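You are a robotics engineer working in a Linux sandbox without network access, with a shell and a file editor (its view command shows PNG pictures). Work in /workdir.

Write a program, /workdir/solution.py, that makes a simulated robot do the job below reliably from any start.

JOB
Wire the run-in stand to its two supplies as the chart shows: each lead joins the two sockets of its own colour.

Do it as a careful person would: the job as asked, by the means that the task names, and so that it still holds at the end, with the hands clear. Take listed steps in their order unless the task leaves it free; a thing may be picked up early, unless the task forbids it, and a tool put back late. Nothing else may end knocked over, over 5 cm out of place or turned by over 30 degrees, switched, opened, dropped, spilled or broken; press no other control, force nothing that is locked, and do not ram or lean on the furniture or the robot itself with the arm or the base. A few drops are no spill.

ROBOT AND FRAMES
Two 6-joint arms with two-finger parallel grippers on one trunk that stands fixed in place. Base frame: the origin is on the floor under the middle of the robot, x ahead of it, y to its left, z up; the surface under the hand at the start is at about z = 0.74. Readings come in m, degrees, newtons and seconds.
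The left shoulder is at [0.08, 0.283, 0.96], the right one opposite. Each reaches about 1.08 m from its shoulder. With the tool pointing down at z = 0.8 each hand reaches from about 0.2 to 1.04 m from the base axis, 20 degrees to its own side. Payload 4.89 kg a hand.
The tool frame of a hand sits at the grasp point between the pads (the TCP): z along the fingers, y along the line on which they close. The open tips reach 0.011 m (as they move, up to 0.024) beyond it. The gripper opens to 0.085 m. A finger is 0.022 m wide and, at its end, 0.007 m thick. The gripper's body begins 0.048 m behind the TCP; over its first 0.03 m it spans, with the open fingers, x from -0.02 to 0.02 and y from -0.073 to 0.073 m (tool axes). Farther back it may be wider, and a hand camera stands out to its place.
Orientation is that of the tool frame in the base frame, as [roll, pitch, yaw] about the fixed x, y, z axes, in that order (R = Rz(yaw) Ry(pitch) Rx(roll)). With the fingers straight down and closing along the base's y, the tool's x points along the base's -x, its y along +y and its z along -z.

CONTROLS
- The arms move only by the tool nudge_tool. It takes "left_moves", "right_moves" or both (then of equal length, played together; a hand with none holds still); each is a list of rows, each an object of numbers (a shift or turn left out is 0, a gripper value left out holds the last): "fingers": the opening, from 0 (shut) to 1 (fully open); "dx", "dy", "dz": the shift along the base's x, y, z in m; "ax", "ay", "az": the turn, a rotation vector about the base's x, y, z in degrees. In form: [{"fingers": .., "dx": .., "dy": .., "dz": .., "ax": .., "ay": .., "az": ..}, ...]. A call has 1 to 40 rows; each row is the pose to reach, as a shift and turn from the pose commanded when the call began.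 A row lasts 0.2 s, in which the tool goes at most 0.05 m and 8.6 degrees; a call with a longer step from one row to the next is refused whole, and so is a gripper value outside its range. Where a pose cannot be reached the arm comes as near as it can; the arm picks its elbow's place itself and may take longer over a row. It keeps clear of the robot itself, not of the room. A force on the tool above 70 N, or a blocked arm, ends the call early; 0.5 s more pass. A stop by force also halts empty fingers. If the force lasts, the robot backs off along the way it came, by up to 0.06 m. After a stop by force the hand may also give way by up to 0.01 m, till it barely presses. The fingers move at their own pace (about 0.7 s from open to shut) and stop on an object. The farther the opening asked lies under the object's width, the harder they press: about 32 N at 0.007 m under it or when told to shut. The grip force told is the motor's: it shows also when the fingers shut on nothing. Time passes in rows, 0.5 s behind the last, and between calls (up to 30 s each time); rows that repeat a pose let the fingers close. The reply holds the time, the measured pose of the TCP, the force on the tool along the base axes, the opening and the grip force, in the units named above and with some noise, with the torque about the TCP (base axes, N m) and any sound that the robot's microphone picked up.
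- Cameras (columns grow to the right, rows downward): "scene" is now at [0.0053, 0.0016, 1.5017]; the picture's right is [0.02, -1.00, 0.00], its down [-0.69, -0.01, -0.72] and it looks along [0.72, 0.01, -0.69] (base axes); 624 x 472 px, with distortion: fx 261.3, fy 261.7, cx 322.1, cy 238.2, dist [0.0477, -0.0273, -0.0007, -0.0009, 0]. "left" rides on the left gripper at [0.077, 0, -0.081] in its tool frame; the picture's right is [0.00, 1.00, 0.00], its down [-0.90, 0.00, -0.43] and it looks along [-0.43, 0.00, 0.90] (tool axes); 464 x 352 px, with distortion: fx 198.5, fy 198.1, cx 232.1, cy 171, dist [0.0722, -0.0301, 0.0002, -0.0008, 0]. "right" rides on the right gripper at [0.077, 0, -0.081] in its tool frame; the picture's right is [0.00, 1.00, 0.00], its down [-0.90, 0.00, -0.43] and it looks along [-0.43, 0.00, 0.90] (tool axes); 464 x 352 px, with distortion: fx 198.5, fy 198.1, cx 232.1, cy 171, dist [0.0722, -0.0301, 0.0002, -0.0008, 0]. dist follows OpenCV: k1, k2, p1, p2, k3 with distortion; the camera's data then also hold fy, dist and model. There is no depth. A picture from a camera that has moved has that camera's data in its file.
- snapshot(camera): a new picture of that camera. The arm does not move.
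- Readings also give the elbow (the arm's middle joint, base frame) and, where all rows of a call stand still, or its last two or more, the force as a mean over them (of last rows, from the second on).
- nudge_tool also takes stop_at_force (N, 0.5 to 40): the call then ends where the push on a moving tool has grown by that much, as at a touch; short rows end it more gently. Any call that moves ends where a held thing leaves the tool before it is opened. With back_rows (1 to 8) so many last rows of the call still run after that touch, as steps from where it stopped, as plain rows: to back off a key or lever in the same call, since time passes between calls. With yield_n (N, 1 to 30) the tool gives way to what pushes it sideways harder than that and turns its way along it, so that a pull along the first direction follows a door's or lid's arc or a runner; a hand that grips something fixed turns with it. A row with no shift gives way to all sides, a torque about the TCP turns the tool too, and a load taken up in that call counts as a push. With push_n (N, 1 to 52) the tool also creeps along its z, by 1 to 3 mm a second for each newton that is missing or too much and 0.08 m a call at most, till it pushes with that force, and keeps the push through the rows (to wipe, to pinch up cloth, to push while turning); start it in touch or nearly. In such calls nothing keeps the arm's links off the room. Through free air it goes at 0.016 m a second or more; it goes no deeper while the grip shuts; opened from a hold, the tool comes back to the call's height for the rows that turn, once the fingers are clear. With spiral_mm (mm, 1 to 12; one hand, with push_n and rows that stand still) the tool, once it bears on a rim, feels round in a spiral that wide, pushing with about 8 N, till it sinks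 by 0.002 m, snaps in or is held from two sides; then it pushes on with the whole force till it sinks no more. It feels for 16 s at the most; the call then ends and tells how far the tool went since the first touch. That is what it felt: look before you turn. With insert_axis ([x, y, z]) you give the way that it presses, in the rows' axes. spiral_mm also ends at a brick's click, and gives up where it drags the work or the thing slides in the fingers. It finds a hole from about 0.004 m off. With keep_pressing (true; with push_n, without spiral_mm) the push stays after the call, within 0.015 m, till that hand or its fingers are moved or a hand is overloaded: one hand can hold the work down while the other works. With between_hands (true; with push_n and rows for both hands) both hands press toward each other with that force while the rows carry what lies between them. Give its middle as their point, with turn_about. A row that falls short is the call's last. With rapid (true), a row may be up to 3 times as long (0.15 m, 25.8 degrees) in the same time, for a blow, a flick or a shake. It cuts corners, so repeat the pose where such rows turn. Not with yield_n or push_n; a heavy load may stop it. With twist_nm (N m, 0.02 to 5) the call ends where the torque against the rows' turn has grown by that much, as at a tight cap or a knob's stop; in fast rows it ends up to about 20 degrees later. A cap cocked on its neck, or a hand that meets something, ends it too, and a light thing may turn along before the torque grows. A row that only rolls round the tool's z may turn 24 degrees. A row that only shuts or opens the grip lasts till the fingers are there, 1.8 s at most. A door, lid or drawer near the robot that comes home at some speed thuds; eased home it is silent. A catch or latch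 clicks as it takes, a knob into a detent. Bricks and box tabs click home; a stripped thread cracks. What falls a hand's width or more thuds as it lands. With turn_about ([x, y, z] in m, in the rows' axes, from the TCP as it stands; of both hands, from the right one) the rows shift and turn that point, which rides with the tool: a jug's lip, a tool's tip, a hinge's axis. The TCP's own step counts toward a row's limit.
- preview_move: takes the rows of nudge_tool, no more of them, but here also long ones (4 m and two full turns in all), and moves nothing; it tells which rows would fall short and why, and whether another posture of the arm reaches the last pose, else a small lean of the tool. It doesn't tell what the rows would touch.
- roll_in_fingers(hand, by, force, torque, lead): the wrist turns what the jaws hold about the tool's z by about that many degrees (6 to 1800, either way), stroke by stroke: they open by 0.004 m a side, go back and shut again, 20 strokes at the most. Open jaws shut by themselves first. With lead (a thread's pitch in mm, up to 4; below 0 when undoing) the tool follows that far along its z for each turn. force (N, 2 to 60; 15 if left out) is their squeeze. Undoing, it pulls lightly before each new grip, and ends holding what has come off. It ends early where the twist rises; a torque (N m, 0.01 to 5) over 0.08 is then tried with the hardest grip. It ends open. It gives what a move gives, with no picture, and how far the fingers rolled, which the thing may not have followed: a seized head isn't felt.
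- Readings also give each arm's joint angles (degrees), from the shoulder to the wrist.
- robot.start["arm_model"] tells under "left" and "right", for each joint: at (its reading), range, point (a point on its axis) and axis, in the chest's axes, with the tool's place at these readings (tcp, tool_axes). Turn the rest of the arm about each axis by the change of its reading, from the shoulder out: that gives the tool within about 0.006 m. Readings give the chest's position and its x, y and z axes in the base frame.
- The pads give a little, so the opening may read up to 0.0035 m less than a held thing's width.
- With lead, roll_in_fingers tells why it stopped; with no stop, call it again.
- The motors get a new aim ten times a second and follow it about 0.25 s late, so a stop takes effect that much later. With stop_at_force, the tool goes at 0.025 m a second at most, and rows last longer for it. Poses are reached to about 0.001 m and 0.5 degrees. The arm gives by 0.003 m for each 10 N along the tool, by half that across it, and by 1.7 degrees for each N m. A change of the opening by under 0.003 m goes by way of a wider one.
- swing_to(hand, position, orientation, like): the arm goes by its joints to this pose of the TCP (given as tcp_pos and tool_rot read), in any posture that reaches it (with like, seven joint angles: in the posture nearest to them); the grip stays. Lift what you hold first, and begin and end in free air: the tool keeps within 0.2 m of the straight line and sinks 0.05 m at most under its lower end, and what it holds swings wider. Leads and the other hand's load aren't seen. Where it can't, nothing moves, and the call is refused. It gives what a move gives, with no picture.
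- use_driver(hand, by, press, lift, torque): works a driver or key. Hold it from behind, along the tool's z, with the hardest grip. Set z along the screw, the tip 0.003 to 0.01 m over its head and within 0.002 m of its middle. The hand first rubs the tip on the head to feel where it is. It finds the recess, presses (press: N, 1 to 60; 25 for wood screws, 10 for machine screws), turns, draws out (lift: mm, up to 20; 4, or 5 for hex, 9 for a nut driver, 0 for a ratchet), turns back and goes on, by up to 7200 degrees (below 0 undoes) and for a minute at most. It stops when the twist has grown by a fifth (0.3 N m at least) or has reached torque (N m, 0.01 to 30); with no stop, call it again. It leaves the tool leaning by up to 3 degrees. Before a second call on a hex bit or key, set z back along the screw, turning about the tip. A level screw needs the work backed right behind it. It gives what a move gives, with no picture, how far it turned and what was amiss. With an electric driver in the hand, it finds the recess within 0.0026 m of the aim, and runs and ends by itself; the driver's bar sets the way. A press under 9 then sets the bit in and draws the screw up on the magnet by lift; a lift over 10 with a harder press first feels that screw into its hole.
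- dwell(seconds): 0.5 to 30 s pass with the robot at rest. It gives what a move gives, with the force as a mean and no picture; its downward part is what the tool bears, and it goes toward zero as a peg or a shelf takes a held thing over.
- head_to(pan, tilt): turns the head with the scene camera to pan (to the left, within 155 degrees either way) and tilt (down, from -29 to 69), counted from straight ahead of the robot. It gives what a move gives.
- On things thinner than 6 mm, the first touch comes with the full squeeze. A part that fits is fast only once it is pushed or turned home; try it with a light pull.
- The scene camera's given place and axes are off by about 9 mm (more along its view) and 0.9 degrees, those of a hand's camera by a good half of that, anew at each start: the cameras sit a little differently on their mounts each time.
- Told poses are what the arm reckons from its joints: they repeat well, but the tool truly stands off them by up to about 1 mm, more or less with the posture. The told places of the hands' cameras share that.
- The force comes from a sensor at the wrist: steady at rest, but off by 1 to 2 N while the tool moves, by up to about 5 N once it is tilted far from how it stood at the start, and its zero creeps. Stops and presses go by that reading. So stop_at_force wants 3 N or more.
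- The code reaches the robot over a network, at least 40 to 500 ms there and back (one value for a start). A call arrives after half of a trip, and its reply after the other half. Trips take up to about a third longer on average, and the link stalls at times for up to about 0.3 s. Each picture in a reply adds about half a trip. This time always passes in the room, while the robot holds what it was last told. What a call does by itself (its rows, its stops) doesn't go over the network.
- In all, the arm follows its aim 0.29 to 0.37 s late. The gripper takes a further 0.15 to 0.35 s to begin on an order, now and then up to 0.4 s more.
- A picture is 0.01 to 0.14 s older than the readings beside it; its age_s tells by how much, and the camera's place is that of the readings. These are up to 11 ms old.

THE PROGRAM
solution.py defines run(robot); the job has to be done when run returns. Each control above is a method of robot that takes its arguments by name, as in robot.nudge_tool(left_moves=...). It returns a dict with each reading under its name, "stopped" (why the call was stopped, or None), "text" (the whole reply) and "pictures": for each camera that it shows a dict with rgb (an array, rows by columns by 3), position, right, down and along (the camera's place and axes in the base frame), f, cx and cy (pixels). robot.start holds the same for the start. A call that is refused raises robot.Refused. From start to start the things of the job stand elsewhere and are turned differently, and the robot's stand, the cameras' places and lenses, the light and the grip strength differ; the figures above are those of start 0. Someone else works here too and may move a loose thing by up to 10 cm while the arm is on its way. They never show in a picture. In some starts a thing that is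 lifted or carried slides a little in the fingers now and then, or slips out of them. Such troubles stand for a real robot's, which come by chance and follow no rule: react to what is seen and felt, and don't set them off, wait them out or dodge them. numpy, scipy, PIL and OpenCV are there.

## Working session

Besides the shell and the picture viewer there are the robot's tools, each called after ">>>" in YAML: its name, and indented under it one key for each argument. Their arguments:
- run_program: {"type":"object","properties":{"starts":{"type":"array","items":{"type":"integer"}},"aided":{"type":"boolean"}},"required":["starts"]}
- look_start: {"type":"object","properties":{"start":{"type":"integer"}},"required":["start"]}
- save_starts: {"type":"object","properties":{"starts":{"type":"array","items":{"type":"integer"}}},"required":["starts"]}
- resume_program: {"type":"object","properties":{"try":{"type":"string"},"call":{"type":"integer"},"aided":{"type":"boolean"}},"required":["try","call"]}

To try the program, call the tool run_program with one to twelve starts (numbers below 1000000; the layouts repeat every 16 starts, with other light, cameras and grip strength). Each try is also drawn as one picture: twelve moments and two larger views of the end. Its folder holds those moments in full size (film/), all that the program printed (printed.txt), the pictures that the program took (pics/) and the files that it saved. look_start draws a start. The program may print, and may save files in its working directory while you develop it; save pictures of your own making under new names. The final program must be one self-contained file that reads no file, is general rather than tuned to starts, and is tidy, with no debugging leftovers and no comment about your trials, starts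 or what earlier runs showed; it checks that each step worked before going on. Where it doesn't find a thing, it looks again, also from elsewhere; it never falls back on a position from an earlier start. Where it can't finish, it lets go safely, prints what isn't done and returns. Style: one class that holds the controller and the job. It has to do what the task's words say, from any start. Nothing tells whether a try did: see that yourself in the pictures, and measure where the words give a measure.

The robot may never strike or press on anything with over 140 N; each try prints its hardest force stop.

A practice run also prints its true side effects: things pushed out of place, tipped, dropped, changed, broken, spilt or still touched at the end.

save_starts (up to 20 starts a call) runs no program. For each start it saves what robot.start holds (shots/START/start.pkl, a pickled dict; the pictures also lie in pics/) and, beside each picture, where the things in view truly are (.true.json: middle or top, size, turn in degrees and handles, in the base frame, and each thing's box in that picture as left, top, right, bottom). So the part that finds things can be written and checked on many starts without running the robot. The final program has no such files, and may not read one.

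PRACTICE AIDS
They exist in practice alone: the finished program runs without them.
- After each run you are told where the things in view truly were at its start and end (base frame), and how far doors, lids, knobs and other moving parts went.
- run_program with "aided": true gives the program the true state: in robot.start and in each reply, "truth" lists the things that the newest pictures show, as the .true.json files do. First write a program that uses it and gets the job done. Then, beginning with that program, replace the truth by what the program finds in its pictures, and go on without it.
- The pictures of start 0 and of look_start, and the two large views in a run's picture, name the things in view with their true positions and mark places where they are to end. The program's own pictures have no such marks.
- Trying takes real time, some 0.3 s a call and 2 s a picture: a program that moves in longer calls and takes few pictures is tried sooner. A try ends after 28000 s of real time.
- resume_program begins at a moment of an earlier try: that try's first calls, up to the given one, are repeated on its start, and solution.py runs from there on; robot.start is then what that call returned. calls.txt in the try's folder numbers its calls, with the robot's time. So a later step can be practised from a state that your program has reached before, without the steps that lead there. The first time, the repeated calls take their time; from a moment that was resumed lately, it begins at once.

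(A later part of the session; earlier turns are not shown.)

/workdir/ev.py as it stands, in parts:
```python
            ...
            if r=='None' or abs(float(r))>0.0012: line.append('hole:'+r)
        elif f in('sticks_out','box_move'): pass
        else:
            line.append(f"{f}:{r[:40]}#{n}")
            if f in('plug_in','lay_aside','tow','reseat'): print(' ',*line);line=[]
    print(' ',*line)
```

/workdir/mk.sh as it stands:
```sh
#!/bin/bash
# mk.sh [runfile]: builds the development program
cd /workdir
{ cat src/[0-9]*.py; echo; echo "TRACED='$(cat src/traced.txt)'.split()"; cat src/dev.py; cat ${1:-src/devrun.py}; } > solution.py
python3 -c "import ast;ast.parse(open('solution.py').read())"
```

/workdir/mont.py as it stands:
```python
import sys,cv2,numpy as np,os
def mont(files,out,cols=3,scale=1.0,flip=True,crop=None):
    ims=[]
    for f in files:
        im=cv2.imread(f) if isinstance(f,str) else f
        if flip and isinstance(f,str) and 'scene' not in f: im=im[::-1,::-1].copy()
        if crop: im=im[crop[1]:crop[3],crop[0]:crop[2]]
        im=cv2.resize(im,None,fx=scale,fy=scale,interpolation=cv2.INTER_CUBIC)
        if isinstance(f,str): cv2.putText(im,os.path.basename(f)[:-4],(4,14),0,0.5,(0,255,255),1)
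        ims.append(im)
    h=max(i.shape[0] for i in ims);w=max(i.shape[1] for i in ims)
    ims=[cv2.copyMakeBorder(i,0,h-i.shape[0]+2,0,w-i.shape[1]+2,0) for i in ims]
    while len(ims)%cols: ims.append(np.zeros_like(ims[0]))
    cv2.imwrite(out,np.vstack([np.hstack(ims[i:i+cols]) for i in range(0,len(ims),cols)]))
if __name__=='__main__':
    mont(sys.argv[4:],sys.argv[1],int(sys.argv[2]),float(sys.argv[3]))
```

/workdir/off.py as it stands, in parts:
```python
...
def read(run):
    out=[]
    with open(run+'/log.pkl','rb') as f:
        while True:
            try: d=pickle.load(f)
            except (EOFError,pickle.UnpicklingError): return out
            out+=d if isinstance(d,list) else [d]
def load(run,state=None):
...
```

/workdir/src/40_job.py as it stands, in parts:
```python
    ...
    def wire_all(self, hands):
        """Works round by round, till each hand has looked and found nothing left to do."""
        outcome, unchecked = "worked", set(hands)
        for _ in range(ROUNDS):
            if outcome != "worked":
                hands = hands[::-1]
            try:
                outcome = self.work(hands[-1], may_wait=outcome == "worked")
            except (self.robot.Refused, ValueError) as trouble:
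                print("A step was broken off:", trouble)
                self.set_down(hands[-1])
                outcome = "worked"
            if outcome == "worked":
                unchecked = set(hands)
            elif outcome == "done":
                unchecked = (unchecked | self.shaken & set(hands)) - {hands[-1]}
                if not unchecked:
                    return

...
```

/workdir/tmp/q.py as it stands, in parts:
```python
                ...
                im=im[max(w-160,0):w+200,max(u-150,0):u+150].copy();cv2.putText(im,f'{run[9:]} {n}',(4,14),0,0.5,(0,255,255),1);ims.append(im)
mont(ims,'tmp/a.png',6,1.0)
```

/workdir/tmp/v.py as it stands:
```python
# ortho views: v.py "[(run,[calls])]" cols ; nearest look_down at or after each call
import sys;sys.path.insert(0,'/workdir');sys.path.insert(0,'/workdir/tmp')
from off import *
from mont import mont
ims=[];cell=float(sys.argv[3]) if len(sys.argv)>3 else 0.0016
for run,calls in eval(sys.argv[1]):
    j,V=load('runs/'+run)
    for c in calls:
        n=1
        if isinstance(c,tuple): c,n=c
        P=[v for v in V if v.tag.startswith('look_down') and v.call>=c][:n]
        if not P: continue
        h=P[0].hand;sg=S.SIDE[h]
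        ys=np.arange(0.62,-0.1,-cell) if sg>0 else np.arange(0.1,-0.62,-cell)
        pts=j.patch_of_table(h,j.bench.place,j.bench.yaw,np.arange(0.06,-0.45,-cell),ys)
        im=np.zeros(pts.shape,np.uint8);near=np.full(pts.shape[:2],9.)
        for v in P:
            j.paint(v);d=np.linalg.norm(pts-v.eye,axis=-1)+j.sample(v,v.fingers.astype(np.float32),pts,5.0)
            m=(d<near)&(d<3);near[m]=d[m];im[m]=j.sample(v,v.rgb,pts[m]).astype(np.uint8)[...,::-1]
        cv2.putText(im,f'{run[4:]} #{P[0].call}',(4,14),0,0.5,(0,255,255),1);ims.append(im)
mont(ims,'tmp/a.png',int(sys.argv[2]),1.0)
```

```bash
cd /workdir && python3 - <<'EOF'
def sub(path, old, new):
    s=open(path).read(); assert s.count(old)==1,(path,old); open(path,'w').write(s.replace(old,new))
sub('/workdir/src/40_job.py','unchecked = (unchecked | self.shaken & set(hands)) - {hands[-1]}','unchecked = (unchecked - {hands[-1]}) | (self.shaken & set(hands))')
sub('/workdir/ev.py',"elif f in('sticks_out','box_move'): pass","""elif f in('box_move',): pass
        elif f=='tip_clearance':
            if float(r)>0.002: line.append('shallow')
        elif f=='size_up':
            m=re.search(r'pitch=(\\S+)',r)
            if not m: line.append('SIZEFAIL')
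            elif float(m[1]): line.append('PITCH'+m[1]+'z'+re.search(r'place=\\[(.*?)\\]',r)[1].split()[2])
        elif f=='grip_seated': line.append('seated:'+r[:4])""")
sub('/workdir/ev.py',"'tow','reseat')","'tow','reseat','unplug')")
EOF
./mk.sh && (time timeout 550 python3 mock.py 012_start23 700) 2>&1 | tail -12; mkdir -p runs/mock && cp tmp/mock/trace.txt runs/mock/ && python3 ev.py mock | cut -c1-200 | head -50
```

```text
real 76 cpu 81 sim 699 wired 4
mock ended

real	1m16.723s
user	1m18.574s
sys	0m2.448s
== mock
  ora2/2* pur2/2* whi2/2* pick:ora24.91 off[-0.1,0.9,0.1] {#57 push_home heard: snap} plug_in:True#59
  pick:ora-2.013 off[3.5,0.8,-0.0] {#72 push_home heard: snap} plug_in:True#74
  seated:[[ 0 {#81 push_home heard: snap} reseat:None#83
  pur2/2* (by a wired cable) whi2/1 pick:pur-0.4304 roll-20 off[1.2,0.9,-0.2] hole:0.00125 {#104 push_home heard: snap} plug_in:True#106
  shallow pick:pur1.781 off[2.6,0.5,-2.9] hole:0.00125 {#118 push_home heard: snap} plug_in:True#120
  seated:[[ 0 reseat:None#129
  seated:[[ 0 {#134 push_home heard: snap} reseat:None#136
  roll-20 seated:[[ 0 reseat:None#143
  (by a wired cable) whi2/1 GRIP_CABLEFAIL lay_aside:False#153
  seated:[[ 0 {#159 push_home heard: snap} reseat:None#161
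  seated:[[ 0 reseat:None#168
  roll-20 seated:[[ 0 reseat:None#175
  (by a wired cable) whi2/1 GRIP_CABLEFAIL lay_aside:False#185
  seated:[[ 0 {#191 push_home heard: snap} reseat:None#193
  seated:[[ 0 reseat:None#200
  roll-20 seated:[[ 0 {#205 push_home heard: snap} reseat:None#207
  (by a wired cable) whi2/1 free_lane:0.4851#221 lay_aside:True#227
  seated:[[ 0 {#233 push_home heard: snap} reseat:None#235
  seated:[[ 0 {#239 push_home heard: snap} reseat:None#241
  roll-20 seated:[[ 0 reseat:None#248
  whi2/2<ora,pur free_lane:0.3851#268 lay_aside:True#274
  seated:[[ 0 {#281 push_home heard: snap} reseat:None#283
  seated:[[ 0 {#288 push_home heard: snap} reseat:None#290
  roll-20 seated:[[ 0 reseat:None#297
  (by a wired cable) whi2/1* (by a wired cable) PICKFAIL#307 plug_in:False#307
  seated:[[ 0 {#313 push_home heard: snap} reseat:None#315
  seated:[[ 0 {#320 push_home heard: snap} reseat:None#322
  roll-20 seated:[[ 0 reseat:None#329
  (by a wired cable) whi2/1 GRIP_CABLEFAIL lay_aside:False#339
  seated:[[ 0 {#345 push_home heard: snap} reseat:None#347
  seated:[[ 0 {#351 push_home heard: snap} reseat:None#353
  roll-20 seated:[[ 0 {#358 push_home heard: snap} reseat:None#360
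  (by a wired cable) whi2/1* (by a wired cable) PICKFAIL#370 plug_in:False#370
  seated:[[ 0 {#376 push_home heard: snap} reseat:None#378
  seated:[[ 0 {#383 push_home heard: snap} reseat:None#385
  roll-20 seated:[[ 0 {#390 push_home heard: snap} reseat:None#392
  whi2/2 free_lane:0.3851#412 lay_aside:True#418
  seated:[[ 0 reseat:None#427
  seated:[[ 0 {#431 push_home heard: snap} reseat:None#433
  roll-20 seated:[[ 0 {#437 push_home heard: snap} reseat:None#439
  (by a wired cable) whi2/1* (by a wired cable) PICKFAIL#449 plug_in:False#449
  seated:[[ 0 {#455 push_home heard: snap} reseat:None#457
  seated:[[ 0 reseat:None#464
  roll-20 seated:[[ 0 {#468 push_home heard: snap} reseat:None#470
  (by a wired cable) whi2/1 GRIP_CABLEFAIL lay_aside:False#480
  seated:[[ 0 reseat:None#489
  seated:[[ 0 reseat:None#496
  roll-20 seated:[[ 0 reseat:None#503
  (by a wired cable) whi2/1* (by a wired cable) PICKFAIL#513 plug_in:False#513
```

```bash
cd /workdir && python3 - <<'EOF'
import glob,json
for d in sorted(glob.glob('shots/*'),key=lambda d:int(d.split('/')[1])):
    f=glob.glob(d+'/pics/*scene.true.json')
    if not f: continue
    t=json.load(open(f[0]));T=t if isinstance(t,list) else t.get('things',t)
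    s=[x for x in T if 'stand' in x['name']]
    print(d,[ (x['name'],x.get('middle',x.get('top'))) for x in s][:1])
EOF
rm -rf runs/mock; du -sh runs; df -h . | tail -1
```

```text
shots/0 []
shots/1 []
shots/2 []
shots/3 []
shots/4 []
shots/5 []
shots/6 []
shots/7 []
shots/8 []
shots/9 []
shots/10 []
shots/11 []
shots/12 []
shots/13 []
shots/14 []
shots/15 []
shots/16 []
shots/17 []
shots/18 []
shots/19 []
shots/20 []
shots/21 []
shots/22 []
shots/23 []
shots/24 []
shots/25 []
shots/26 []
shots/27 []
shots/28 []
shots/29 []
shots/30 []
shots/31 []
shots/32 []
shots/33 []
shots/34 []
shots/35 []
2.3G	runs
/dev/vda        252G  3.9G   78G   5% /
```

>>> run_program:
  starts: [23,30,18,1000,1003,1004,1007,1008,1009,1011,1012,1014]

```text
start 23: the program ran to its end; ended at 1025 s after 519 calls; force stops 0; side effects: none; picture: runs/013_start23/film.png
truly, at the start (base frame, m): green lead middle [0.649, 0.39, 0.742]; green plug middle [0.773, 0.403, 0.746], turned -95.0 degrees; green plug middle [0.769, 0.355, 0.746], turned -95.0 degrees; red lead middle [0.607, 0.263, 0.743]; red plug middle [0.732, 0.28, 0.746], turned -92.0 degrees; red plug middle [0.725, 0.239, 0.746], turned -96.0 degrees; yellow lead middle [0.628, 0.22, 0.743]; yellow plug middle [0.747, 0.18, 0.746], turned -115.0 degrees; yellow plug middle [0.72, 0.14, 0.746], turned -125.0 degrees; blue lead middle [0.604, -0.004, 0.742]; blue plug middle [0.71, 0.062, 0.746], turned -69.0 degrees; blue plug middle [0.724, 0.017, 0.746], turned -72.0 degrees; purple lead middle [0.581, -0.05, 0.744]; purple plug middle [0.7, -0.022, 0.746], turned -82.0 degrees; purple plug middle [0.707, -0.071, 0.746], turned -91.0 degrees; white lead middle [0.586, -0.113, 0.742]
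truly, at the end (base frame, m): green lead middle [0.756, 0.167, 0.762]; green plug middle [0.842, 0.05, 0.782], turned -90.0 degrees; green plug middle [0.843, 0.284, 0.782], turned -89.0 degrees; red lead middle [0.743, 0.251, 0.762]; red plug middle [0.842, 0.176, 0.782], turned -90.0 degrees; red plug middle [0.843, 0.324, 0.782], turned -90.0 degrees; yellow lead middle [0.74, 0.254, 0.767]; yellow plug middle [0.842, 0.134, 0.782], turned -90.0 degrees; yellow plug middle [0.842, 0.364, 0.782], turned -90.0 degrees; blue lead middle [0.74, 0.17, 0.762]; blue plug middle [0.842, 0.092, 0.782], turned -90.0 degrees; blue plug middle [0.843, 0.244, 0.782], turned -90.0 degrees; purple lead middle [0.723, -0.137, 0.763]; purple plug middle [0.806, -0.222, 0.782], turned -91.0 degrees; purple plug middle [0.842, -0.076, 0.782], turned -90.0 degrees; white lead middle [0.729, -0.081, 0.765]
All leads are wired.
real 2655 cpu 86 sim 1024.7 wired 14

start 30: the program ran to its end; ended at 941 s after 426 calls; force stops 0; side effects: none; picture: runs/013_start30/film.png
truly, at the start (base frame, m): green lead middle [0.523, 0.199, 0.741]; green plug middle [0.647, 0.196, 0.746], turned -102.0 degrees; green plug middle [0.637, 0.149, 0.746], turned -102.0 degrees; red lead middle [0.656, 0.097, 0.743]; red plug middle [0.767, 0.16, 0.746], turned -67.0 degrees; red plug middle [0.775, 0.116, 0.746], turned -75.0 degrees; yellow lead middle [0.662, 0.038, 0.743]; yellow plug middle [0.784, 0.063, 0.746], turned -89.0 degrees; yellow plug middle [0.784, 0.014, 0.746], turned -92.0 degrees; blue lead middle [0.646, -0.055, 0.742]; blue plug middle [0.768, -0.03, 0.746], turned -89.0 degrees; blue plug middle [0.769, -0.078, 0.746], turned -89.0 degrees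; purple lead middle [0.642, -0.192, 0.742]; purple plug middle [0.742, -0.119, 0.746], turned -65.0 degrees; purple plug middle [0.763, -0.163, 0.746], turned -65.0 degrees; white lead middle [0.606, -0.277, 0.742]
truly, at the end (base frame, m): green lead middle [0.733, 0.057, 0.76]; green plug middle [0.837, 0.179, 0.782], turned -73.0 degrees; green plug middle [0.842, -0.05, 0.782], turned -90.0 degrees; red lead middle [0.732, 0.126, 0.761]; red plug middle [0.842, 0.076, 0.782], turned -90.0 degrees; red plug middle [0.825, 0.218, 0.782], turned -73.0 degrees; yellow lead middle [0.739, 0.133, 0.764]; yellow plug middle [0.842, 0.034, 0.782], turned -90.0 degrees; yellow plug middle [0.814, 0.256, 0.782], turned -74.0 degrees; blue lead middle [0.744, 0.056, 0.761]; blue plug middle [0.842, -0.008, 0.782], turned -90.0 degrees; blue plug middle [0.848, 0.141, 0.782], turned -73.0 degrees; purple lead middle [0.744, -0.256, 0.762]; white lead middle [0.751, -0.191, 0.763]; white plug middle [0.842, -0.092, 0.782], turned -90.0 degrees; orange lead middle [0.737, -0.192, 0.761]
All leads are wired.
real 2508 cpu 68 sim 941.3 wired 14

start 18: the program ran to its end; ended at 764 s after 402 calls; force stops 0; side effects: none; picture: runs/013_start18/film.png
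truly, at the start (base frame, m): green lead middle [0.522, 0.162, 0.742]; green plug middle [0.641, 0.198, 0.746], turned -89.0 degrees; green plug middle [0.645, 0.15, 0.746], turned -85.0 degrees; red lead middle [0.615, 0.201, 0.743]; red plug middle [0.743, 0.203, 0.746], turned -101.0 degrees; red plug middle [0.726, 0.157, 0.746], turned -90.0 degrees; yellow lead middle [0.622, 0.03, 0.742]; yellow plug middle [0.727, 0.097, 0.746], turned -68.0 degrees; yellow plug middle [0.743, 0.052, 0.746], turned -70.0 degrees; blue lead middle [0.612, -0.042, 0.755]; blue plug middle [0.732, -0.015, 0.746], turned -86.0 degrees; blue plug middle [0.733, -0.063, 0.746], turned -94.0 degrees; purple lead middle [0.601, -0.129, 0.742]; purple plug middle [0.724, -0.114, 0.746], turned -94.0 degrees; purple plug middle [0.721, -0.162, 0.746], turned -94.0 degrees; white lead middle [0.524, -0.251, 0.742]
truly, at the end (base frame, m): green lead middle [0.703, 0.069, 0.776]; green plug middle [0.792, -0.05, 0.782], turned -90.0 degrees; green plug middle [0.798, 0.188, 0.782], turned -86.0 degrees; red lead middle [0.679, 0.142, 0.761]; red plug middle [0.795, 0.228, 0.782], turned -86.0 degrees; red plug middle [0.792, 0.076, 0.782], turned -90.0 degrees; yellow lead middle [0.694, 0.155, 0.769]; yellow plug middle [0.792, 0.034, 0.782], turned -90.0 degrees; yellow plug middle [0.793, 0.268, 0.782], turned -86.0 degrees; blue lead middle [0.694, 0.075, 0.763]; blue plug middle [0.792, -0.008, 0.782], turned -88.0 degrees; blue plug middle [0.8, 0.148, 0.782], turned -86.0 degrees; purple lead middle [0.687, -0.251, 0.76]; purple plug middle [0.792, -0.176, 0.782], turned -90.0 degrees; white lead middle [0.694, -0.193, 0.764]; white plug middle [0.789, -0.289, 0.782],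 turned -98.0 degrees
All leads are wired.
real 2106 cpu 56 sim 763.8 wired 14

start 1000: the program ran to its end; ended at 848 s after 413 calls; force stops 0; side effects: none; picture: runs/013_start1000/film.png
truly, at the start (base frame, m): green lead middle [0.471, 0.31, 0.743]; green plug middle [0.598, 0.315, 0.746], turned -98.0 degrees; green plug middle [0.585, 0.272, 0.746], turned -100.0 degrees; red lead middle [0.589, 0.277, 0.742]; red plug middle [0.714, 0.276, 0.746], turned -102.0 degrees; red plug middle [0.703, 0.229, 0.746], turned -101.0 degrees; yellow lead middle [0.556, 0.117, 0.742]; yellow plug middle [0.668, 0.17, 0.746], turned -76.0 degrees; yellow plug middle [0.68, 0.124, 0.746], turned -76.0 degrees; blue lead middle [0.572, 0.018, 0.742]; blue plug middle [0.694, 0.043, 0.746], turned -89.0 degrees; blue plug middle [0.695, -0.005, 0.746], turned -89.0 degrees; purple lead middle [0.563, -0.07, 0.742]; purple plug middle [0.687, -0.065, 0.746], turned -99.0 degrees; purple plug middle [0.68, -0.113, 0.746], turned -99.0 degrees; white lead middle [0.521, -0.248, 0.742]
truly, at the end (base frame, m): green lead middle [0.658, 0.126, 0.773]; green plug middle [0.742, 0.0, 0.782], turned -90.0 degrees; green plug middle [0.749, 0.245, 0.782], turned -93.0 degrees; red lead middle [0.633, 0.2, 0.76]; red plug middle [0.751, 0.285, 0.782], turned -93.0 degrees; red plug middle [0.741, 0.126, 0.781], turned -90.0 degrees; yellow lead middle [0.652, 0.214, 0.768]; yellow plug middle [0.742, 0.084, 0.782], turned -90.0 degrees; yellow plug middle [0.754, 0.325, 0.782], turned -94.0 degrees; blue lead middle [0.644, 0.123, 0.761]; blue plug middle [0.742, 0.042, 0.782], turned -90.0 degrees; blue plug middle [0.746, 0.205, 0.782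], turned -93.0 degrees; purple lead middle [0.633, -0.196, 0.762]; purple plug middle [0.734, -0.269, 0.782], turned -100.0 degrees; purple plug middle [0.742, -0.126, 0.782], turned -90.0 degrees; white lead middle [0.629, -0.13, 0.761]
All leads are wired.
real 2118 cpu 66 sim 848.0 wired 14

start 1003: the program ran to its end; ended at 920 s after 408 calls; force stops 0; side effects: none; picture: runs/013_start1003/film.png
truly, at the start (base frame, m): green lead middle [0.674, 0.159, 0.742]; green plug middle [0.787, 0.212, 0.746], turned -76.0 degrees; green plug middle [0.799, 0.165, 0.746], turned -76.0 degrees; red lead middle [0.665, 0.067, 0.742]; red plug middle [0.786, 0.097, 0.746], turned -87.0 degrees; red plug middle [0.788, 0.049, 0.746], turned -88.0 degrees; yellow lead middle [0.593, 0.035, 0.745]; yellow plug middle [0.72, 0.039, 0.746], turned 91.0 degrees; yellow plug middle [0.7, 0.003, 0.746], turned 67.0 degrees; blue lead middle [0.622, -0.069, 0.742]; blue plug middle [0.746, -0.073, 0.746], turned -99.0 degrees; blue plug middle [0.735, -0.121, 0.746], turned -106.0 degrees; purple lead middle [0.619, -0.224, 0.743]; purple plug middle [0.737, -0.186, 0.746], turned -83.0 degrees; purple plug middle [0.743, -0.234, 0.746], turned -83.0 degrees; white lead middle [0.691, -0.245, 0.742]
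truly, at the end (base frame, m): green lead middle [0.757, 0.017, 0.762]; green plug middle [0.842, -0.1, 0.781], turned -90.0 degrees; green plug middle [0.842, 0.134, 0.782], turned -89.0 degrees; red lead middle [0.739, 0.104, 0.764]; red plug middle [0.842, 0.026, 0.782], turned -90.0 degrees; red plug middle [0.842, 0.174, 0.782], turned -90.0 degrees; yellow lead middle [0.758, 0.1, 0.764]; yellow plug middle [0.842, 0.214, 0.782], turned 91.0 degrees; yellow plug middle [0.842, -0.016, 0.782], turned 90.0 degrees; blue lead middle [0.739, 0.016, 0.762]; blue plug middle [0.842, -0.058, 0.782], turned -90.0 degrees; blue plug middle [0.843, 0.094, 0.781], turned -90.0 degrees; purple lead middle [0.743, -0.306, 0.76]; purple plug middle [0.847, -0.382, 0.782], turned -90.0 degrees; purple plug middle [0.842, -0.226, 0.782], turned -90.0 degrees; white lead middle [0.741, -0.249, 0.77]
All leads are wired.
real 2268 cpu 62 sim 920.1 wired 14

start 1004: the program ran to its end; ended at 668 s after 354 calls; force stops 0; side effects: none; picture: runs/013_start1004/film.png
truly, at the start (base frame, m): green lead middle [0.662, 0.271, 0.742]; green plug middle [0.771, 0.331, 0.746], turned -72.0 degrees; green plug middle [0.786, 0.286, 0.746], turned -72.0 degrees; red lead middle [0.591, 0.148, 0.742]; red plug middle [0.701, 0.206, 0.746], turned -73.0 degrees; red plug middle [0.715, 0.16, 0.746], turned -73.0 degrees; yellow lead middle [0.62, 0.068, 0.742]; yellow plug middle [0.738, 0.108, 0.746], turned -83.0 degrees; yellow plug middle [0.744, 0.06, 0.746], turned -83.0 degrees; blue lead middle [0.633, -0.052, 0.742]; blue plug middle [0.738, 0.014, 0.746], turned -69.0 degrees; blue plug middle [0.755, -0.031, 0.746], turned -69.0 degrees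; purple lead middle [0.647, -0.162, 0.742]; purple plug middle [0.743, -0.082, 0.746], turned -61.0 degrees; purple plug middle [0.765, -0.124, 0.746], turned -64.0 degrees; white lead middle [0.617, -0.205, 0.744]
truly, at the end (base frame, m): green lead middle [0.758, 0.116, 0.762]; green plug middle [0.842, 0.0, 0.782], turned -90.0 degrees; green plug middle [0.847, 0.236, 0.782], turned -81.0 degrees; red lead middle [0.727, 0.186, 0.762]; red plug middle [0.841, 0.276, 0.782], turned -82.0 degrees; red plug middle [0.842, 0.126, 0.782], turned -90.0 degrees; yellow lead middle [0.742, 0.199, 0.769]; yellow plug middle [0.842, 0.084, 0.782], turned -90.0 degrees; yellow plug middle [0.836, 0.315, 0.782], turned -82.0 degrees; blue lead middle [0.744, 0.119, 0.763]; blue plug middle [0.842, 0.042, 0.782], turned -90.0 degrees; blue plug middle [0.852, 0.197, 0.782], turned -82.0 degrees; purple lead middle [0.732, -0.192, 0.763]; purple plug middle [0.829, -0.272, 0.782], turned -111.0 degrees; purple plug middle [0.842, -0.126, 0.782], turned -90.0 degrees; white lead middle [0.731, -0.129, 0.761]
All leads are wired.
real 1685 cpu 47 sim 667.4 wired 14

start 1007: the program ran to its end; ended at 871 s after 427 calls; force stops 0; side effects: none; picture: runs/013_start1007/film.png
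truly, at the start (base frame, m): green lead middle [0.63, 0.361, 0.742]; green plug middle [0.754, 0.352, 0.746], turned -105.0 degrees; green plug middle [0.741, 0.306, 0.746], turned -105.0 degrees; red lead middle [0.556, 0.266, 0.743]; red plug middle [0.671, 0.214, 0.746], turned -126.0 degrees; red plug middle [0.64, 0.175, 0.746], turned -123.0 degrees; yellow lead middle [0.604, 0.192, 0.743]; yellow plug middle [0.723, 0.162, 0.746], turned -120.0 degrees; yellow plug middle [0.705, 0.118, 0.746], turned -117.0 degrees; blue lead middle [0.644, 0.093, 0.742]; blue plug middle [0.754, 0.036, 0.746], turned -129.0 degrees; blue plug middle [0.725, -0.002, 0.746], turned -129.0 degrees; purple lead middle [0.617, -0.065, 0.742]; purple plug middle [0.741, -0.052, 0.746], turned -95.0 degrees; purple plug middle [0.736, -0.1, 0.746], turned -95.0 degrees; white lead middle [0.574, -0.206, 0.742]
truly, at the end (base frame, m): green lead middle [0.708, 0.115, 0.764]; green plug middle [0.792, 0.0, 0.782], turned -90.0 degrees; green plug middle [0.801, 0.231, 0.782], turned -85.0 degrees; red lead middle [0.692, 0.199, 0.762]; red plug middle [0.792, 0.126, 0.782], turned -90.0 degrees; red plug middle [0.798, 0.271, 0.782], turned -85.0 degrees; yellow lead middle [0.693, 0.202, 0.768]; yellow plug middle [0.792, 0.084, 0.782], turned -90.0 degrees; yellow plug middle [0.795, 0.311, 0.782], turned -85.0 degrees; blue lead middle [0.697, 0.123, 0.761]; blue plug middle [0.792, 0.042, 0.782], turned -90.0 degrees; blue plug middle [0.805, 0.191, 0.782], turned -85.0 degrees; purple lead middle [0.688, -0.202, 0.761]; purple plug middle [0.789, -0.278, 0.782], turned -95.0 degrees; purple plug middle [0.792, -0.126, 0.782], turned -90.0 degrees; white lead middle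 [0.688, -0.15, 0.769]
All leads are wired.
real 2398 cpu 62 sim 870.7 wired 14

start 1008: the program ran to its end; ended at 805 s after 415 calls; force stops 0; side effects: none; picture: runs/013_start1008/film.png
truly, at the start (base frame, m): green lead middle [0.703, 0.345, 0.742]; green plug middle [0.825, 0.367, 0.746], turned -91.0 degrees; green plug middle [0.824, 0.319, 0.746], turned -91.0 degrees; red lead middle [0.713, 0.197, 0.743]; red plug middle [0.817, 0.269, 0.746], turned -67.0 degrees; red plug middle [0.833, 0.223, 0.746], turned -71.0 degrees; yellow lead middle [0.696, 0.126, 0.743]; yellow plug middle [0.812, 0.163, 0.746], turned -79.0 degrees; yellow plug middle [0.821, 0.117, 0.746], turned -87.0 degrees; blue lead middle [0.675, -0.039, 0.742]; blue plug middle [0.773, 0.037, 0.746], turned -64.0 degrees; blue plug middle [0.795, -0.006, 0.746], turned -64.0 degrees; purple lead middle [0.646, -0.12, 0.742]; purple plug middle [0.753, -0.057, 0.746], turned -71.0 degrees; purple plug middle [0.769, -0.102, 0.746], turned -71.0 degrees; white lead middle [0.67, -0.197, 0.742]
truly, at the end (base frame, m): green lead middle [0.806, 0.117, 0.763]; green plug middle [0.892, 0.0, 0.782], turned -90.0 degrees; green plug middle [0.893, 0.234, 0.782], turned -89.0 degrees; red lead middle [0.793, 0.199, 0.765]; red plug middle [0.892, 0.126, 0.782], turned -90.0 degrees; red plug middle [0.893, 0.274, 0.782], turned -90.0 degrees; yellow lead middle [0.792, 0.201, 0.769]; yellow plug middle [0.892, 0.084, 0.782], turned -90.0 degrees; yellow plug middle [0.893, 0.315, 0.782], turned -90.0 degrees; blue lead middle [0.777, 0.118, 0.761]; blue plug middle [0.893, 0.194, 0.782], turned -90.0 degrees; blue plug middle [0.892, 0.042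, 0.782], turned -90.0 degrees; purple lead middle [0.785, -0.204, 0.762]; purple plug middle [0.878, -0.283, 0.782], turned -91.0 degrees; purple plug middle [0.892, -0.126, 0.782], turned -90.0 degrees; white lead middle [0.792, -0.142, 0.763]
All leads are wired.
real 2098 cpu 64 sim 804.9 wired 14

start 1009: the program ran to its end; ended at 836 s after 433 calls; force stops 0; side effects: none; picture: runs/013_start1009/film.png
truly, at the start (base frame, m): green lead middle [0.546, 0.301, 0.742]; green plug middle [0.669, 0.319, 0.746], turned -93.0 degrees; green plug middle [0.667, 0.271, 0.746], turned -93.0 degrees; red lead middle [0.528, 0.22, 0.742]; red plug middle [0.653, 0.212, 0.746], turned -105.0 degrees; red plug middle [0.64, 0.166, 0.746], turned -105.0 degrees; yellow lead middle [0.517, 0.06, 0.742]; yellow plug middle [0.631, 0.109, 0.746], turned -77.0 degrees; yellow plug middle [0.641, 0.062, 0.746], turned -77.0 degrees; blue lead middle [0.539, -0.004, 0.742]; blue plug middle [0.66, 0.027, 0.746], turned -87.0 degrees; blue plug middle [0.662, -0.021, 0.746], turned -87.0 degrees; purple lead middle [0.503, -0.141, 0.744]; purple plug middle [0.612, -0.083, 0.746], turned -72.0 degrees; purple plug middle [0.626, -0.127, 0.746], turned -79.0 degrees; white lead middle [0.558, -0.185, 0.742]
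truly, at the end (base frame, m): green lead middle [0.651, 0.114, 0.762]; green plug middle [0.742, 0.0, 0.782], turned -90.0 degrees; green plug middle [0.734, 0.234, 0.782], turned -85.0 degrees; red lead middle [0.635, 0.195, 0.76]; red plug middle [0.742, 0.126, 0.782], turned -90.0 degrees; red plug middle [0.731, 0.274, 0.782], turned -85.0 degrees; yellow lead middle [0.633, 0.194, 0.765]; yellow plug middle [0.742, 0.084, 0.782], turned -90.0 degrees; yellow plug middle [0.727, 0.314, 0.782], turned -85.0 degrees; blue lead middle [0.641, 0.129, 0.766]; blue plug middle [0.742, 0.042, 0.782], turned -90.0 degrees; blue plug middle [0.737, 0.195, 0.782], turned -86.0 degrees; purple lead middle [0.628, -0.189, 0.761]; purple plug middle [0.718, -0.277, 0.782], turned -107.0 degrees; purple plug middle [0.742, -0.126, 0.782], turned -90.0 degrees; white lead middle [0.638, -0.138, 0.765]
All leads are wired.
real 2256 cpu 65 sim 836.2 wired 14

start 1011: the program ran to its end; ended at 861 s after 437 calls; force stops 0; side effects: none; picture: runs/013_start1011/film.png
truly, at the start (base frame, m): green lead middle [0.655, 0.24, 0.742]; green plug middle [0.773, 0.278, 0.746], turned -83.0 degrees; green plug middle [0.779, 0.23, 0.746], turned -83.0 degrees; red lead middle [0.644, 0.111, 0.742]; red plug middle [0.752, 0.174, 0.746], turned -71.0 degrees; red plug middle [0.767, 0.128, 0.746], turned -71.0 degrees; yellow lead middle [0.61, -0.011, 0.743]; yellow plug middle [0.707, 0.067, 0.746], turned -62.0 degrees; yellow plug middle [0.728, 0.024, 0.746], turned -64.0 degrees; blue lead middle [0.689, 0.034, 0.746]; blue plug middle [0.812, 0.052, 0.746], turned -96.0 degrees; blue plug middle [0.807, 0.004, 0.746], turned -95.0 degrees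; purple lead middle [0.678, -0.07, 0.742]; purple plug middle [0.795, -0.1, 0.746], turned -116.0 degrees; purple plug middle [0.78, -0.146, 0.746], turned -116.0 degrees; white lead middle [0.571, -0.204, 0.743]
truly, at the end (base frame, m): green lead middle [0.754, 0.061, 0.762]; green plug middle [0.842, -0.05, 0.782], turned -90.0 degrees; green plug middle [0.843, 0.178, 0.781], turned -78.0 degrees; red lead middle [0.736, 0.141, 0.762]; red plug middle [0.842, 0.076, 0.782], turned -90.0 degrees; red plug middle [0.836, 0.218, 0.782], turned -79.0 degrees; yellow lead middle [0.732, 0.139, 0.768]; yellow plug middle [0.842, 0.034, 0.782], turned -90.0 degrees; yellow plug middle [0.828, 0.257, 0.781], turned -79.0 degrees; blue lead middle [0.754, 0.084, 0.765]; blue plug middle [0.842, -0.008, 0.782], turned -90.0 degrees; blue plug middle [0.85, 0.139, 0.781], turned -80.0 degrees; purple lead middle [0.732, -0.244, 0.763]; purple plug middle [0.826, -0.323, 0.782], turned -99.0 degrees; purple plug middle [0.842, -0.176, 0.782], turned -90.0 degrees; white lead middle [0.726, -0.181, 0.76]
All leads are wired.
real 2320 cpu 69 sim 861.2 wired 14

start 1012: the program ran to its end; ended at 864 s after 426 calls; force stops 0; side effects: none; picture: runs/013_start1012/film.png
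truly, at the start (base frame, m): green lead middle [0.624, 0.326, 0.742]; green plug middle [0.746, 0.348, 0.746], turned -91.0 degrees; green plug middle [0.745, 0.299, 0.746], turned -91.0 degrees; red lead middle [0.607, 0.207, 0.742]; red plug middle [0.721, 0.255, 0.746], turned -78.0 degrees; red plug middle [0.731, 0.208, 0.746], turned -78.0 degrees; yellow lead middle [0.616, 0.123, 0.742]; yellow plug middle [0.735, 0.157, 0.746], turned -85.0 degrees; yellow plug middle [0.739, 0.109, 0.746], turned -85.0 degrees; blue lead middle [0.683, 0.07, 0.742]; blue plug middle [0.802, 0.105, 0.746], turned -84.0 degrees; blue plug middle [0.807, 0.057, 0.746], turned -84.0 degrees; purple lead middle [0.674, -0.002, 0.742]; purple plug middle [0.799, 0.002, 0.746], turned -100.0 degrees; purple plug middle [0.791, -0.045, 0.746], turned -100.0 degrees; white lead middle [0.643, -0.12, 0.742]
truly, at the end (base frame, m): green lead middle [0.757, 0.164, 0.763]; green plug middle [0.842, 0.05, 0.782], turned -90.0 degrees; green plug middle [0.844, 0.281, 0.782], turned -86.0 degrees; red lead middle [0.739, 0.246, 0.759]; red plug middle [0.842, 0.176, 0.782], turned -90.0 degrees; red plug middle [0.841, 0.321, 0.782], turned -86.0 degrees; yellow lead middle [0.739, 0.246, 0.767]; yellow plug middle [0.842, 0.134, 0.782], turned -90.0 degrees; yellow plug middle [0.838, 0.361, 0.782], turned -86.0 degrees; blue lead middle [0.745, 0.181, 0.767]; blue plug middle [0.842, 0.092, 0.782], turned -90.0 degrees; blue plug middle [0.846, 0.241, 0.782], turned -87.0 degrees; purple lead middle [0.741, -0.156, 0.762]; purple plug middle [0.844, -0.224, 0.782], turned -91.0 degrees; purple plug middle [0.842, -0.076, 0.782], turned -90.0 degrees; white lead middle [0.748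, -0.091, 0.765]
All leads are wired.
real 2333 cpu 61 sim 864.3 wired 14

start 1014: the program ran to its end; ended at 1143 s after 606 calls; force stops 0; side effects: none; picture: runs/013_start1014/film.png
truly, at the start (base frame, m): green lead middle [0.694, 0.322, 0.742]; green plug middle [0.818, 0.333, 0.746], turned -96.0 degrees; green plug middle [0.813, 0.285, 0.746], turned -96.0 degrees; red lead middle [0.649, 0.144, 0.744]; red plug middle [0.775, 0.15, 0.746], turned -98.0 degrees; red plug middle [0.764, 0.102, 0.746], turned -105.0 degrees; yellow lead middle [0.594, 0.093, 0.744]; yellow plug middle [0.713, 0.063, 0.746], turned -113.0 degrees; yellow plug middle [0.695, 0.018, 0.746], turned -118.0 degrees; blue lead middle [0.683, -0.06, 0.744]; blue plug middle [0.79, -0.012, 0.746], turned -65.0 degrees; blue plug middle [0.811, -0.055, 0.746], turned -65.0 degrees; purple lead middle [0.607, -0.106, 0.742]; purple plug middle [0.731, -0.1, 0.746], turned -98.0 degrees; purple plug middle [0.724, -0.147, 0.746], turned -98.0 degrees; white lead middle [0.602, -0.233, 0.742]
truly, at the end (base frame, m): green lead middle [0.761, 0.069, 0.764]; green plug middle [0.842, -0.05, 0.782], turned -90.0 degrees; green plug middle [0.852, 0.187, 0.782], turned -86.0 degrees; red lead middle [0.743, 0.153, 0.761]; red plug middle [0.842, 0.076, 0.782], turned -90.0 degrees; red plug middle [0.849, 0.227, 0.782], turned -86.0 degrees; yellow lead middle [0.745, 0.151, 0.778]; yellow plug middle [0.842, 0.034, 0.782], turned 90.0 degrees; yellow plug middle [0.847, 0.267, 0.782], turned 93.0 degrees; blue lead middle [0.747, 0.077, 0.761]; blue plug middle [0.842, -0.008, 0.782], turned -90.0 degrees; blue plug middle [0.854, 0.147, 0.782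], turned -86.0 degrees; purple lead middle [0.702, -0.237, 0.771]; purple plug middle [0.79, -0.316, 0.782], turned -101.0 degrees; white lead middle [0.725, -0.167, 0.764]; white plug middle [0.798, -0.277, 0.782], turned -101.0 degrees
All leads are wired.
real 2848 cpu 116 sim 1143.3 wired 14
```

```bash
cd /workdir && cat > an.sh <<'EOF'
#!/bin/bash
# an.sh RUNPREFIX : anomalies only
for r in $(ls runs | grep ^$1); do python3 ev.py $r | sed -E 's/\{#[0-9]+ push_home heard: snap\} ?//g' > tmp/e.txt; echo "$(head -1 tmp/e.txt) lay=$(grep -c lay_aside tmp/e.txt) shallow=$(grep -o shallow tmp/e.txt | wc -l)"; grep -E 'FAIL|False|\{|PITCH|tow|reseat|unplug|hole:None' tmp/e.txt | sed -E 's/\(by a wired cable\)/(w)/g; s/\(under a cable\)/(u)/g; s/\(beside a plug\)/(b)/g; s/stopped in row [0-9]+ \([a-z ]+\): //g; s/the held thing left the too[^}]*/LEFT/g' | cut -c1-${2:-260}; done
EOF
chmod +x an.sh; ./an.sh 013; cat > ends.py <<'EOF'
# ends.py RUNPREFIX : the last face view of each hand in every try
import sys,os
from off import *
from mont import mont
ims=[]
for run in sorted(r for r in os.listdir('runs') if r.startswith(sys.argv[1])):
    L=read('runs/'+run)
    for h in ('left','right'):
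        p=[p for p in L if p['cam']==h][-1]
        im=p['rgb'][::-1,::-1,::-1][170:330,2:462].copy();cv2.putText(im,f"{run[9:]} {p['call']}",(4,14),0,0.5,(0,255,255),1);ims.append(im)
mont(ims,'tmp/a.png',4,1.0)
EOF
python3 ends.py 013
```

```text
== 013_start1000 lay=5 shallow=0
  (w) gre2/1 (w) yel2/1<red,blu GRIP_CABLEFAIL lay_aside:False#283
== 013_start1003 lay=4 shallow=0
  blu2/2* (w) (w) red2/0<gre yel2/2* {#276 pick F} pick:yel-7.024 off[0.8,0.4,0.2] plug_in:True#284
== 013_start1004 lay=2 shallow=0
== 013_start1007 lay=5 shallow=0
== 013_start1008 lay=4 shallow=0
  (b) pur2/1<ora (b) whi2/1* PITCH-10.67z0.7452 pick:whi3.86 off[4.2,0.6,-0.2] plug_in:True#125
== 013_start1009 lay=5 shallow=0
== 013_start1011 lay=5 shallow=1
  {#121 pick F} pick:ora-32.95 off[-1.6,-1.2,0.4] plug_in:True#130
== 013_start1012 lay=5 shallow=0
== 013_start1014 lay=10 shallow=0
  (w) (w) red2/0<gre,blu,yel yel2/2* (w) PICKFAIL#285 plug_in:False#285
  (b) yel2/1* (b) PICKFAIL#382 plug_in:False#382
  (b) yel2/1 GRIP_CABLEFAIL lay_aside:False#400
  (b) yel2/1* (b) PICKFAIL#412 plug_in:False#412
  (b) yel2/1 GRIP_CABLEFAIL lay_aside:False#424
  (b) yel2/1* (b) PICKFAIL#436 plug_in:False#436
  (b) yel2/1 GRIP_CABLEFAIL lay_aside:False#454
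  (b) yel2/1* (b) PICKFAIL#466 plug_in:False#466
== 013_start18 lay=4 shallow=0
== 013_start23 lay=6 shallow=0
  pur2/2* pick:pur-58.06 roll-20 {#172 carry LEFT} CARRYFAIL plug_in:False#174
  (too near a box) PICKFAIL#200 plug_in:False#200
  (too near a box) pur1/0 tow:False#216
  seated:[[ 0 {#220 unplug heard: pop} unplug:None#224
== 013_start30 lay=5 shallow=0
```

View /workdir/tmp/a.png

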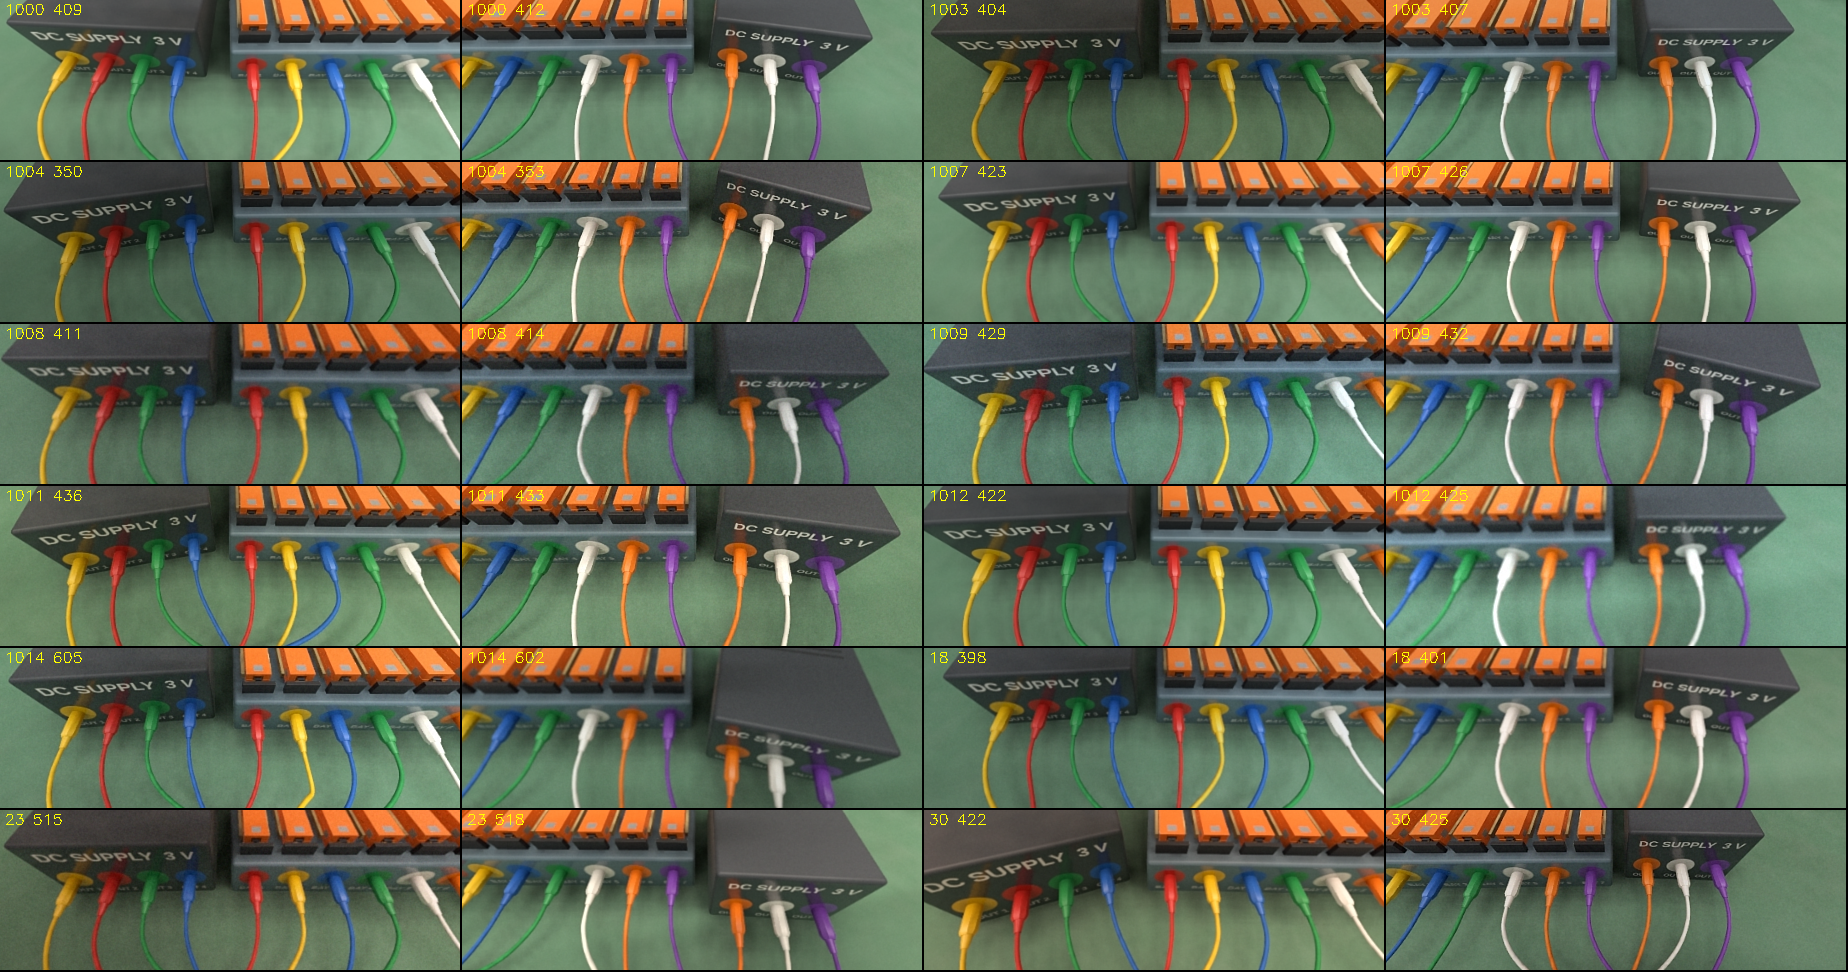

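```bash
cd /workdir && python3 ev.py 013_start1014 | sed -n '8,40p' | sed -E 's/\(by a wired cable\)/(w)/g; s/\(under a cable\)/(u)/g; s/\(beside a plug\)/(b)/g' | cut -c1-170; python3 tmp/v.py "[('013_start1014',[(348,4),(372,4),(385,4),(403,4),(415,4),(439,4),(457,4),(469,4),(500,4)])]" 3 0.0013; grep -E 'grip_cable' runs/013_start1014/trace.txt | sed -n '/#39[0-9]/,/#49/p' | cut -c1-150 | head -40
```

```text
  pick:gre0.7008 off[0.0,0.4,-0.3] plug_in:True#187
  (w) (w) blu2/0<gre (w) (w) red2/0<gre,yel (w) yel2/1<red free_lane:0.4318#204 lay_aside:True#211
  (b) (b) blu2/0 (w) (w) red2/0<yel (w) yel2/1<red free_lane:0.4318#228 lay_aside:True#234
  blu2/2* (w) (w) red2/0<yel (w) yel2/1 pick:blu13.51 roll-15 off[0.2,0.9,0.4] plug_in:True#258
  pick:blu59.38 off[-0.2,0.6,0.3] plug_in:True#273
  (w) (w) red2/0<gre,blu,yel yel2/2* (w) PICKFAIL#285 plug_in:False#285
  (w) (w) red2/0<gre,blu,yel yel2/2<red free_lane:0.4309#302 lay_aside:True#308
  red2/2* (w) yel2/1 pick:red-16.41 off[-0.3,0.5,-0.1] plug_in:True#332
  pick:red36.97 off[-0.1,0.6,0.4] plug_in:True#347
  (w) yel2/1 free_lane:0.4309#364 lay_aside:True#370
  (b) yel2/1* (b) PICKFAIL#382 plug_in:False#382
  (b) yel2/1 GRIP_CABLEFAIL lay_aside:False#400
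  (b) yel2/1* (b) PICKFAIL#412 plug_in:False#412
  (b) yel2/1 GRIP_CABLEFAIL lay_aside:False#424
  (b) yel2/1* (b) PICKFAIL#436 plug_in:False#436
  (b) yel2/1 GRIP_CABLEFAIL lay_aside:False#454
  (b) yel2/1* (b) PICKFAIL#466 plug_in:False#466
  (b) yel2/1 free_lane:0.4309#483 lay_aside:True#490
  yel2/2* pick:yel68.7 off[0.3,0.4,0.0] plug_in:True#518
  pick:yel82.58 off[0.2,0.8,0.1] plug_in:True#532
  (w) (points away) pur2/0<whi free_lane:0.3822#552 lay_aside:True#558
  pur2/2* pick:pur-69.51 roll-25 off[1.8,1.4,-0.8] plug_in:True#586
  pick:pur-45.43 off[3.1,1.3,0.4] plug_in:True#600
 
```

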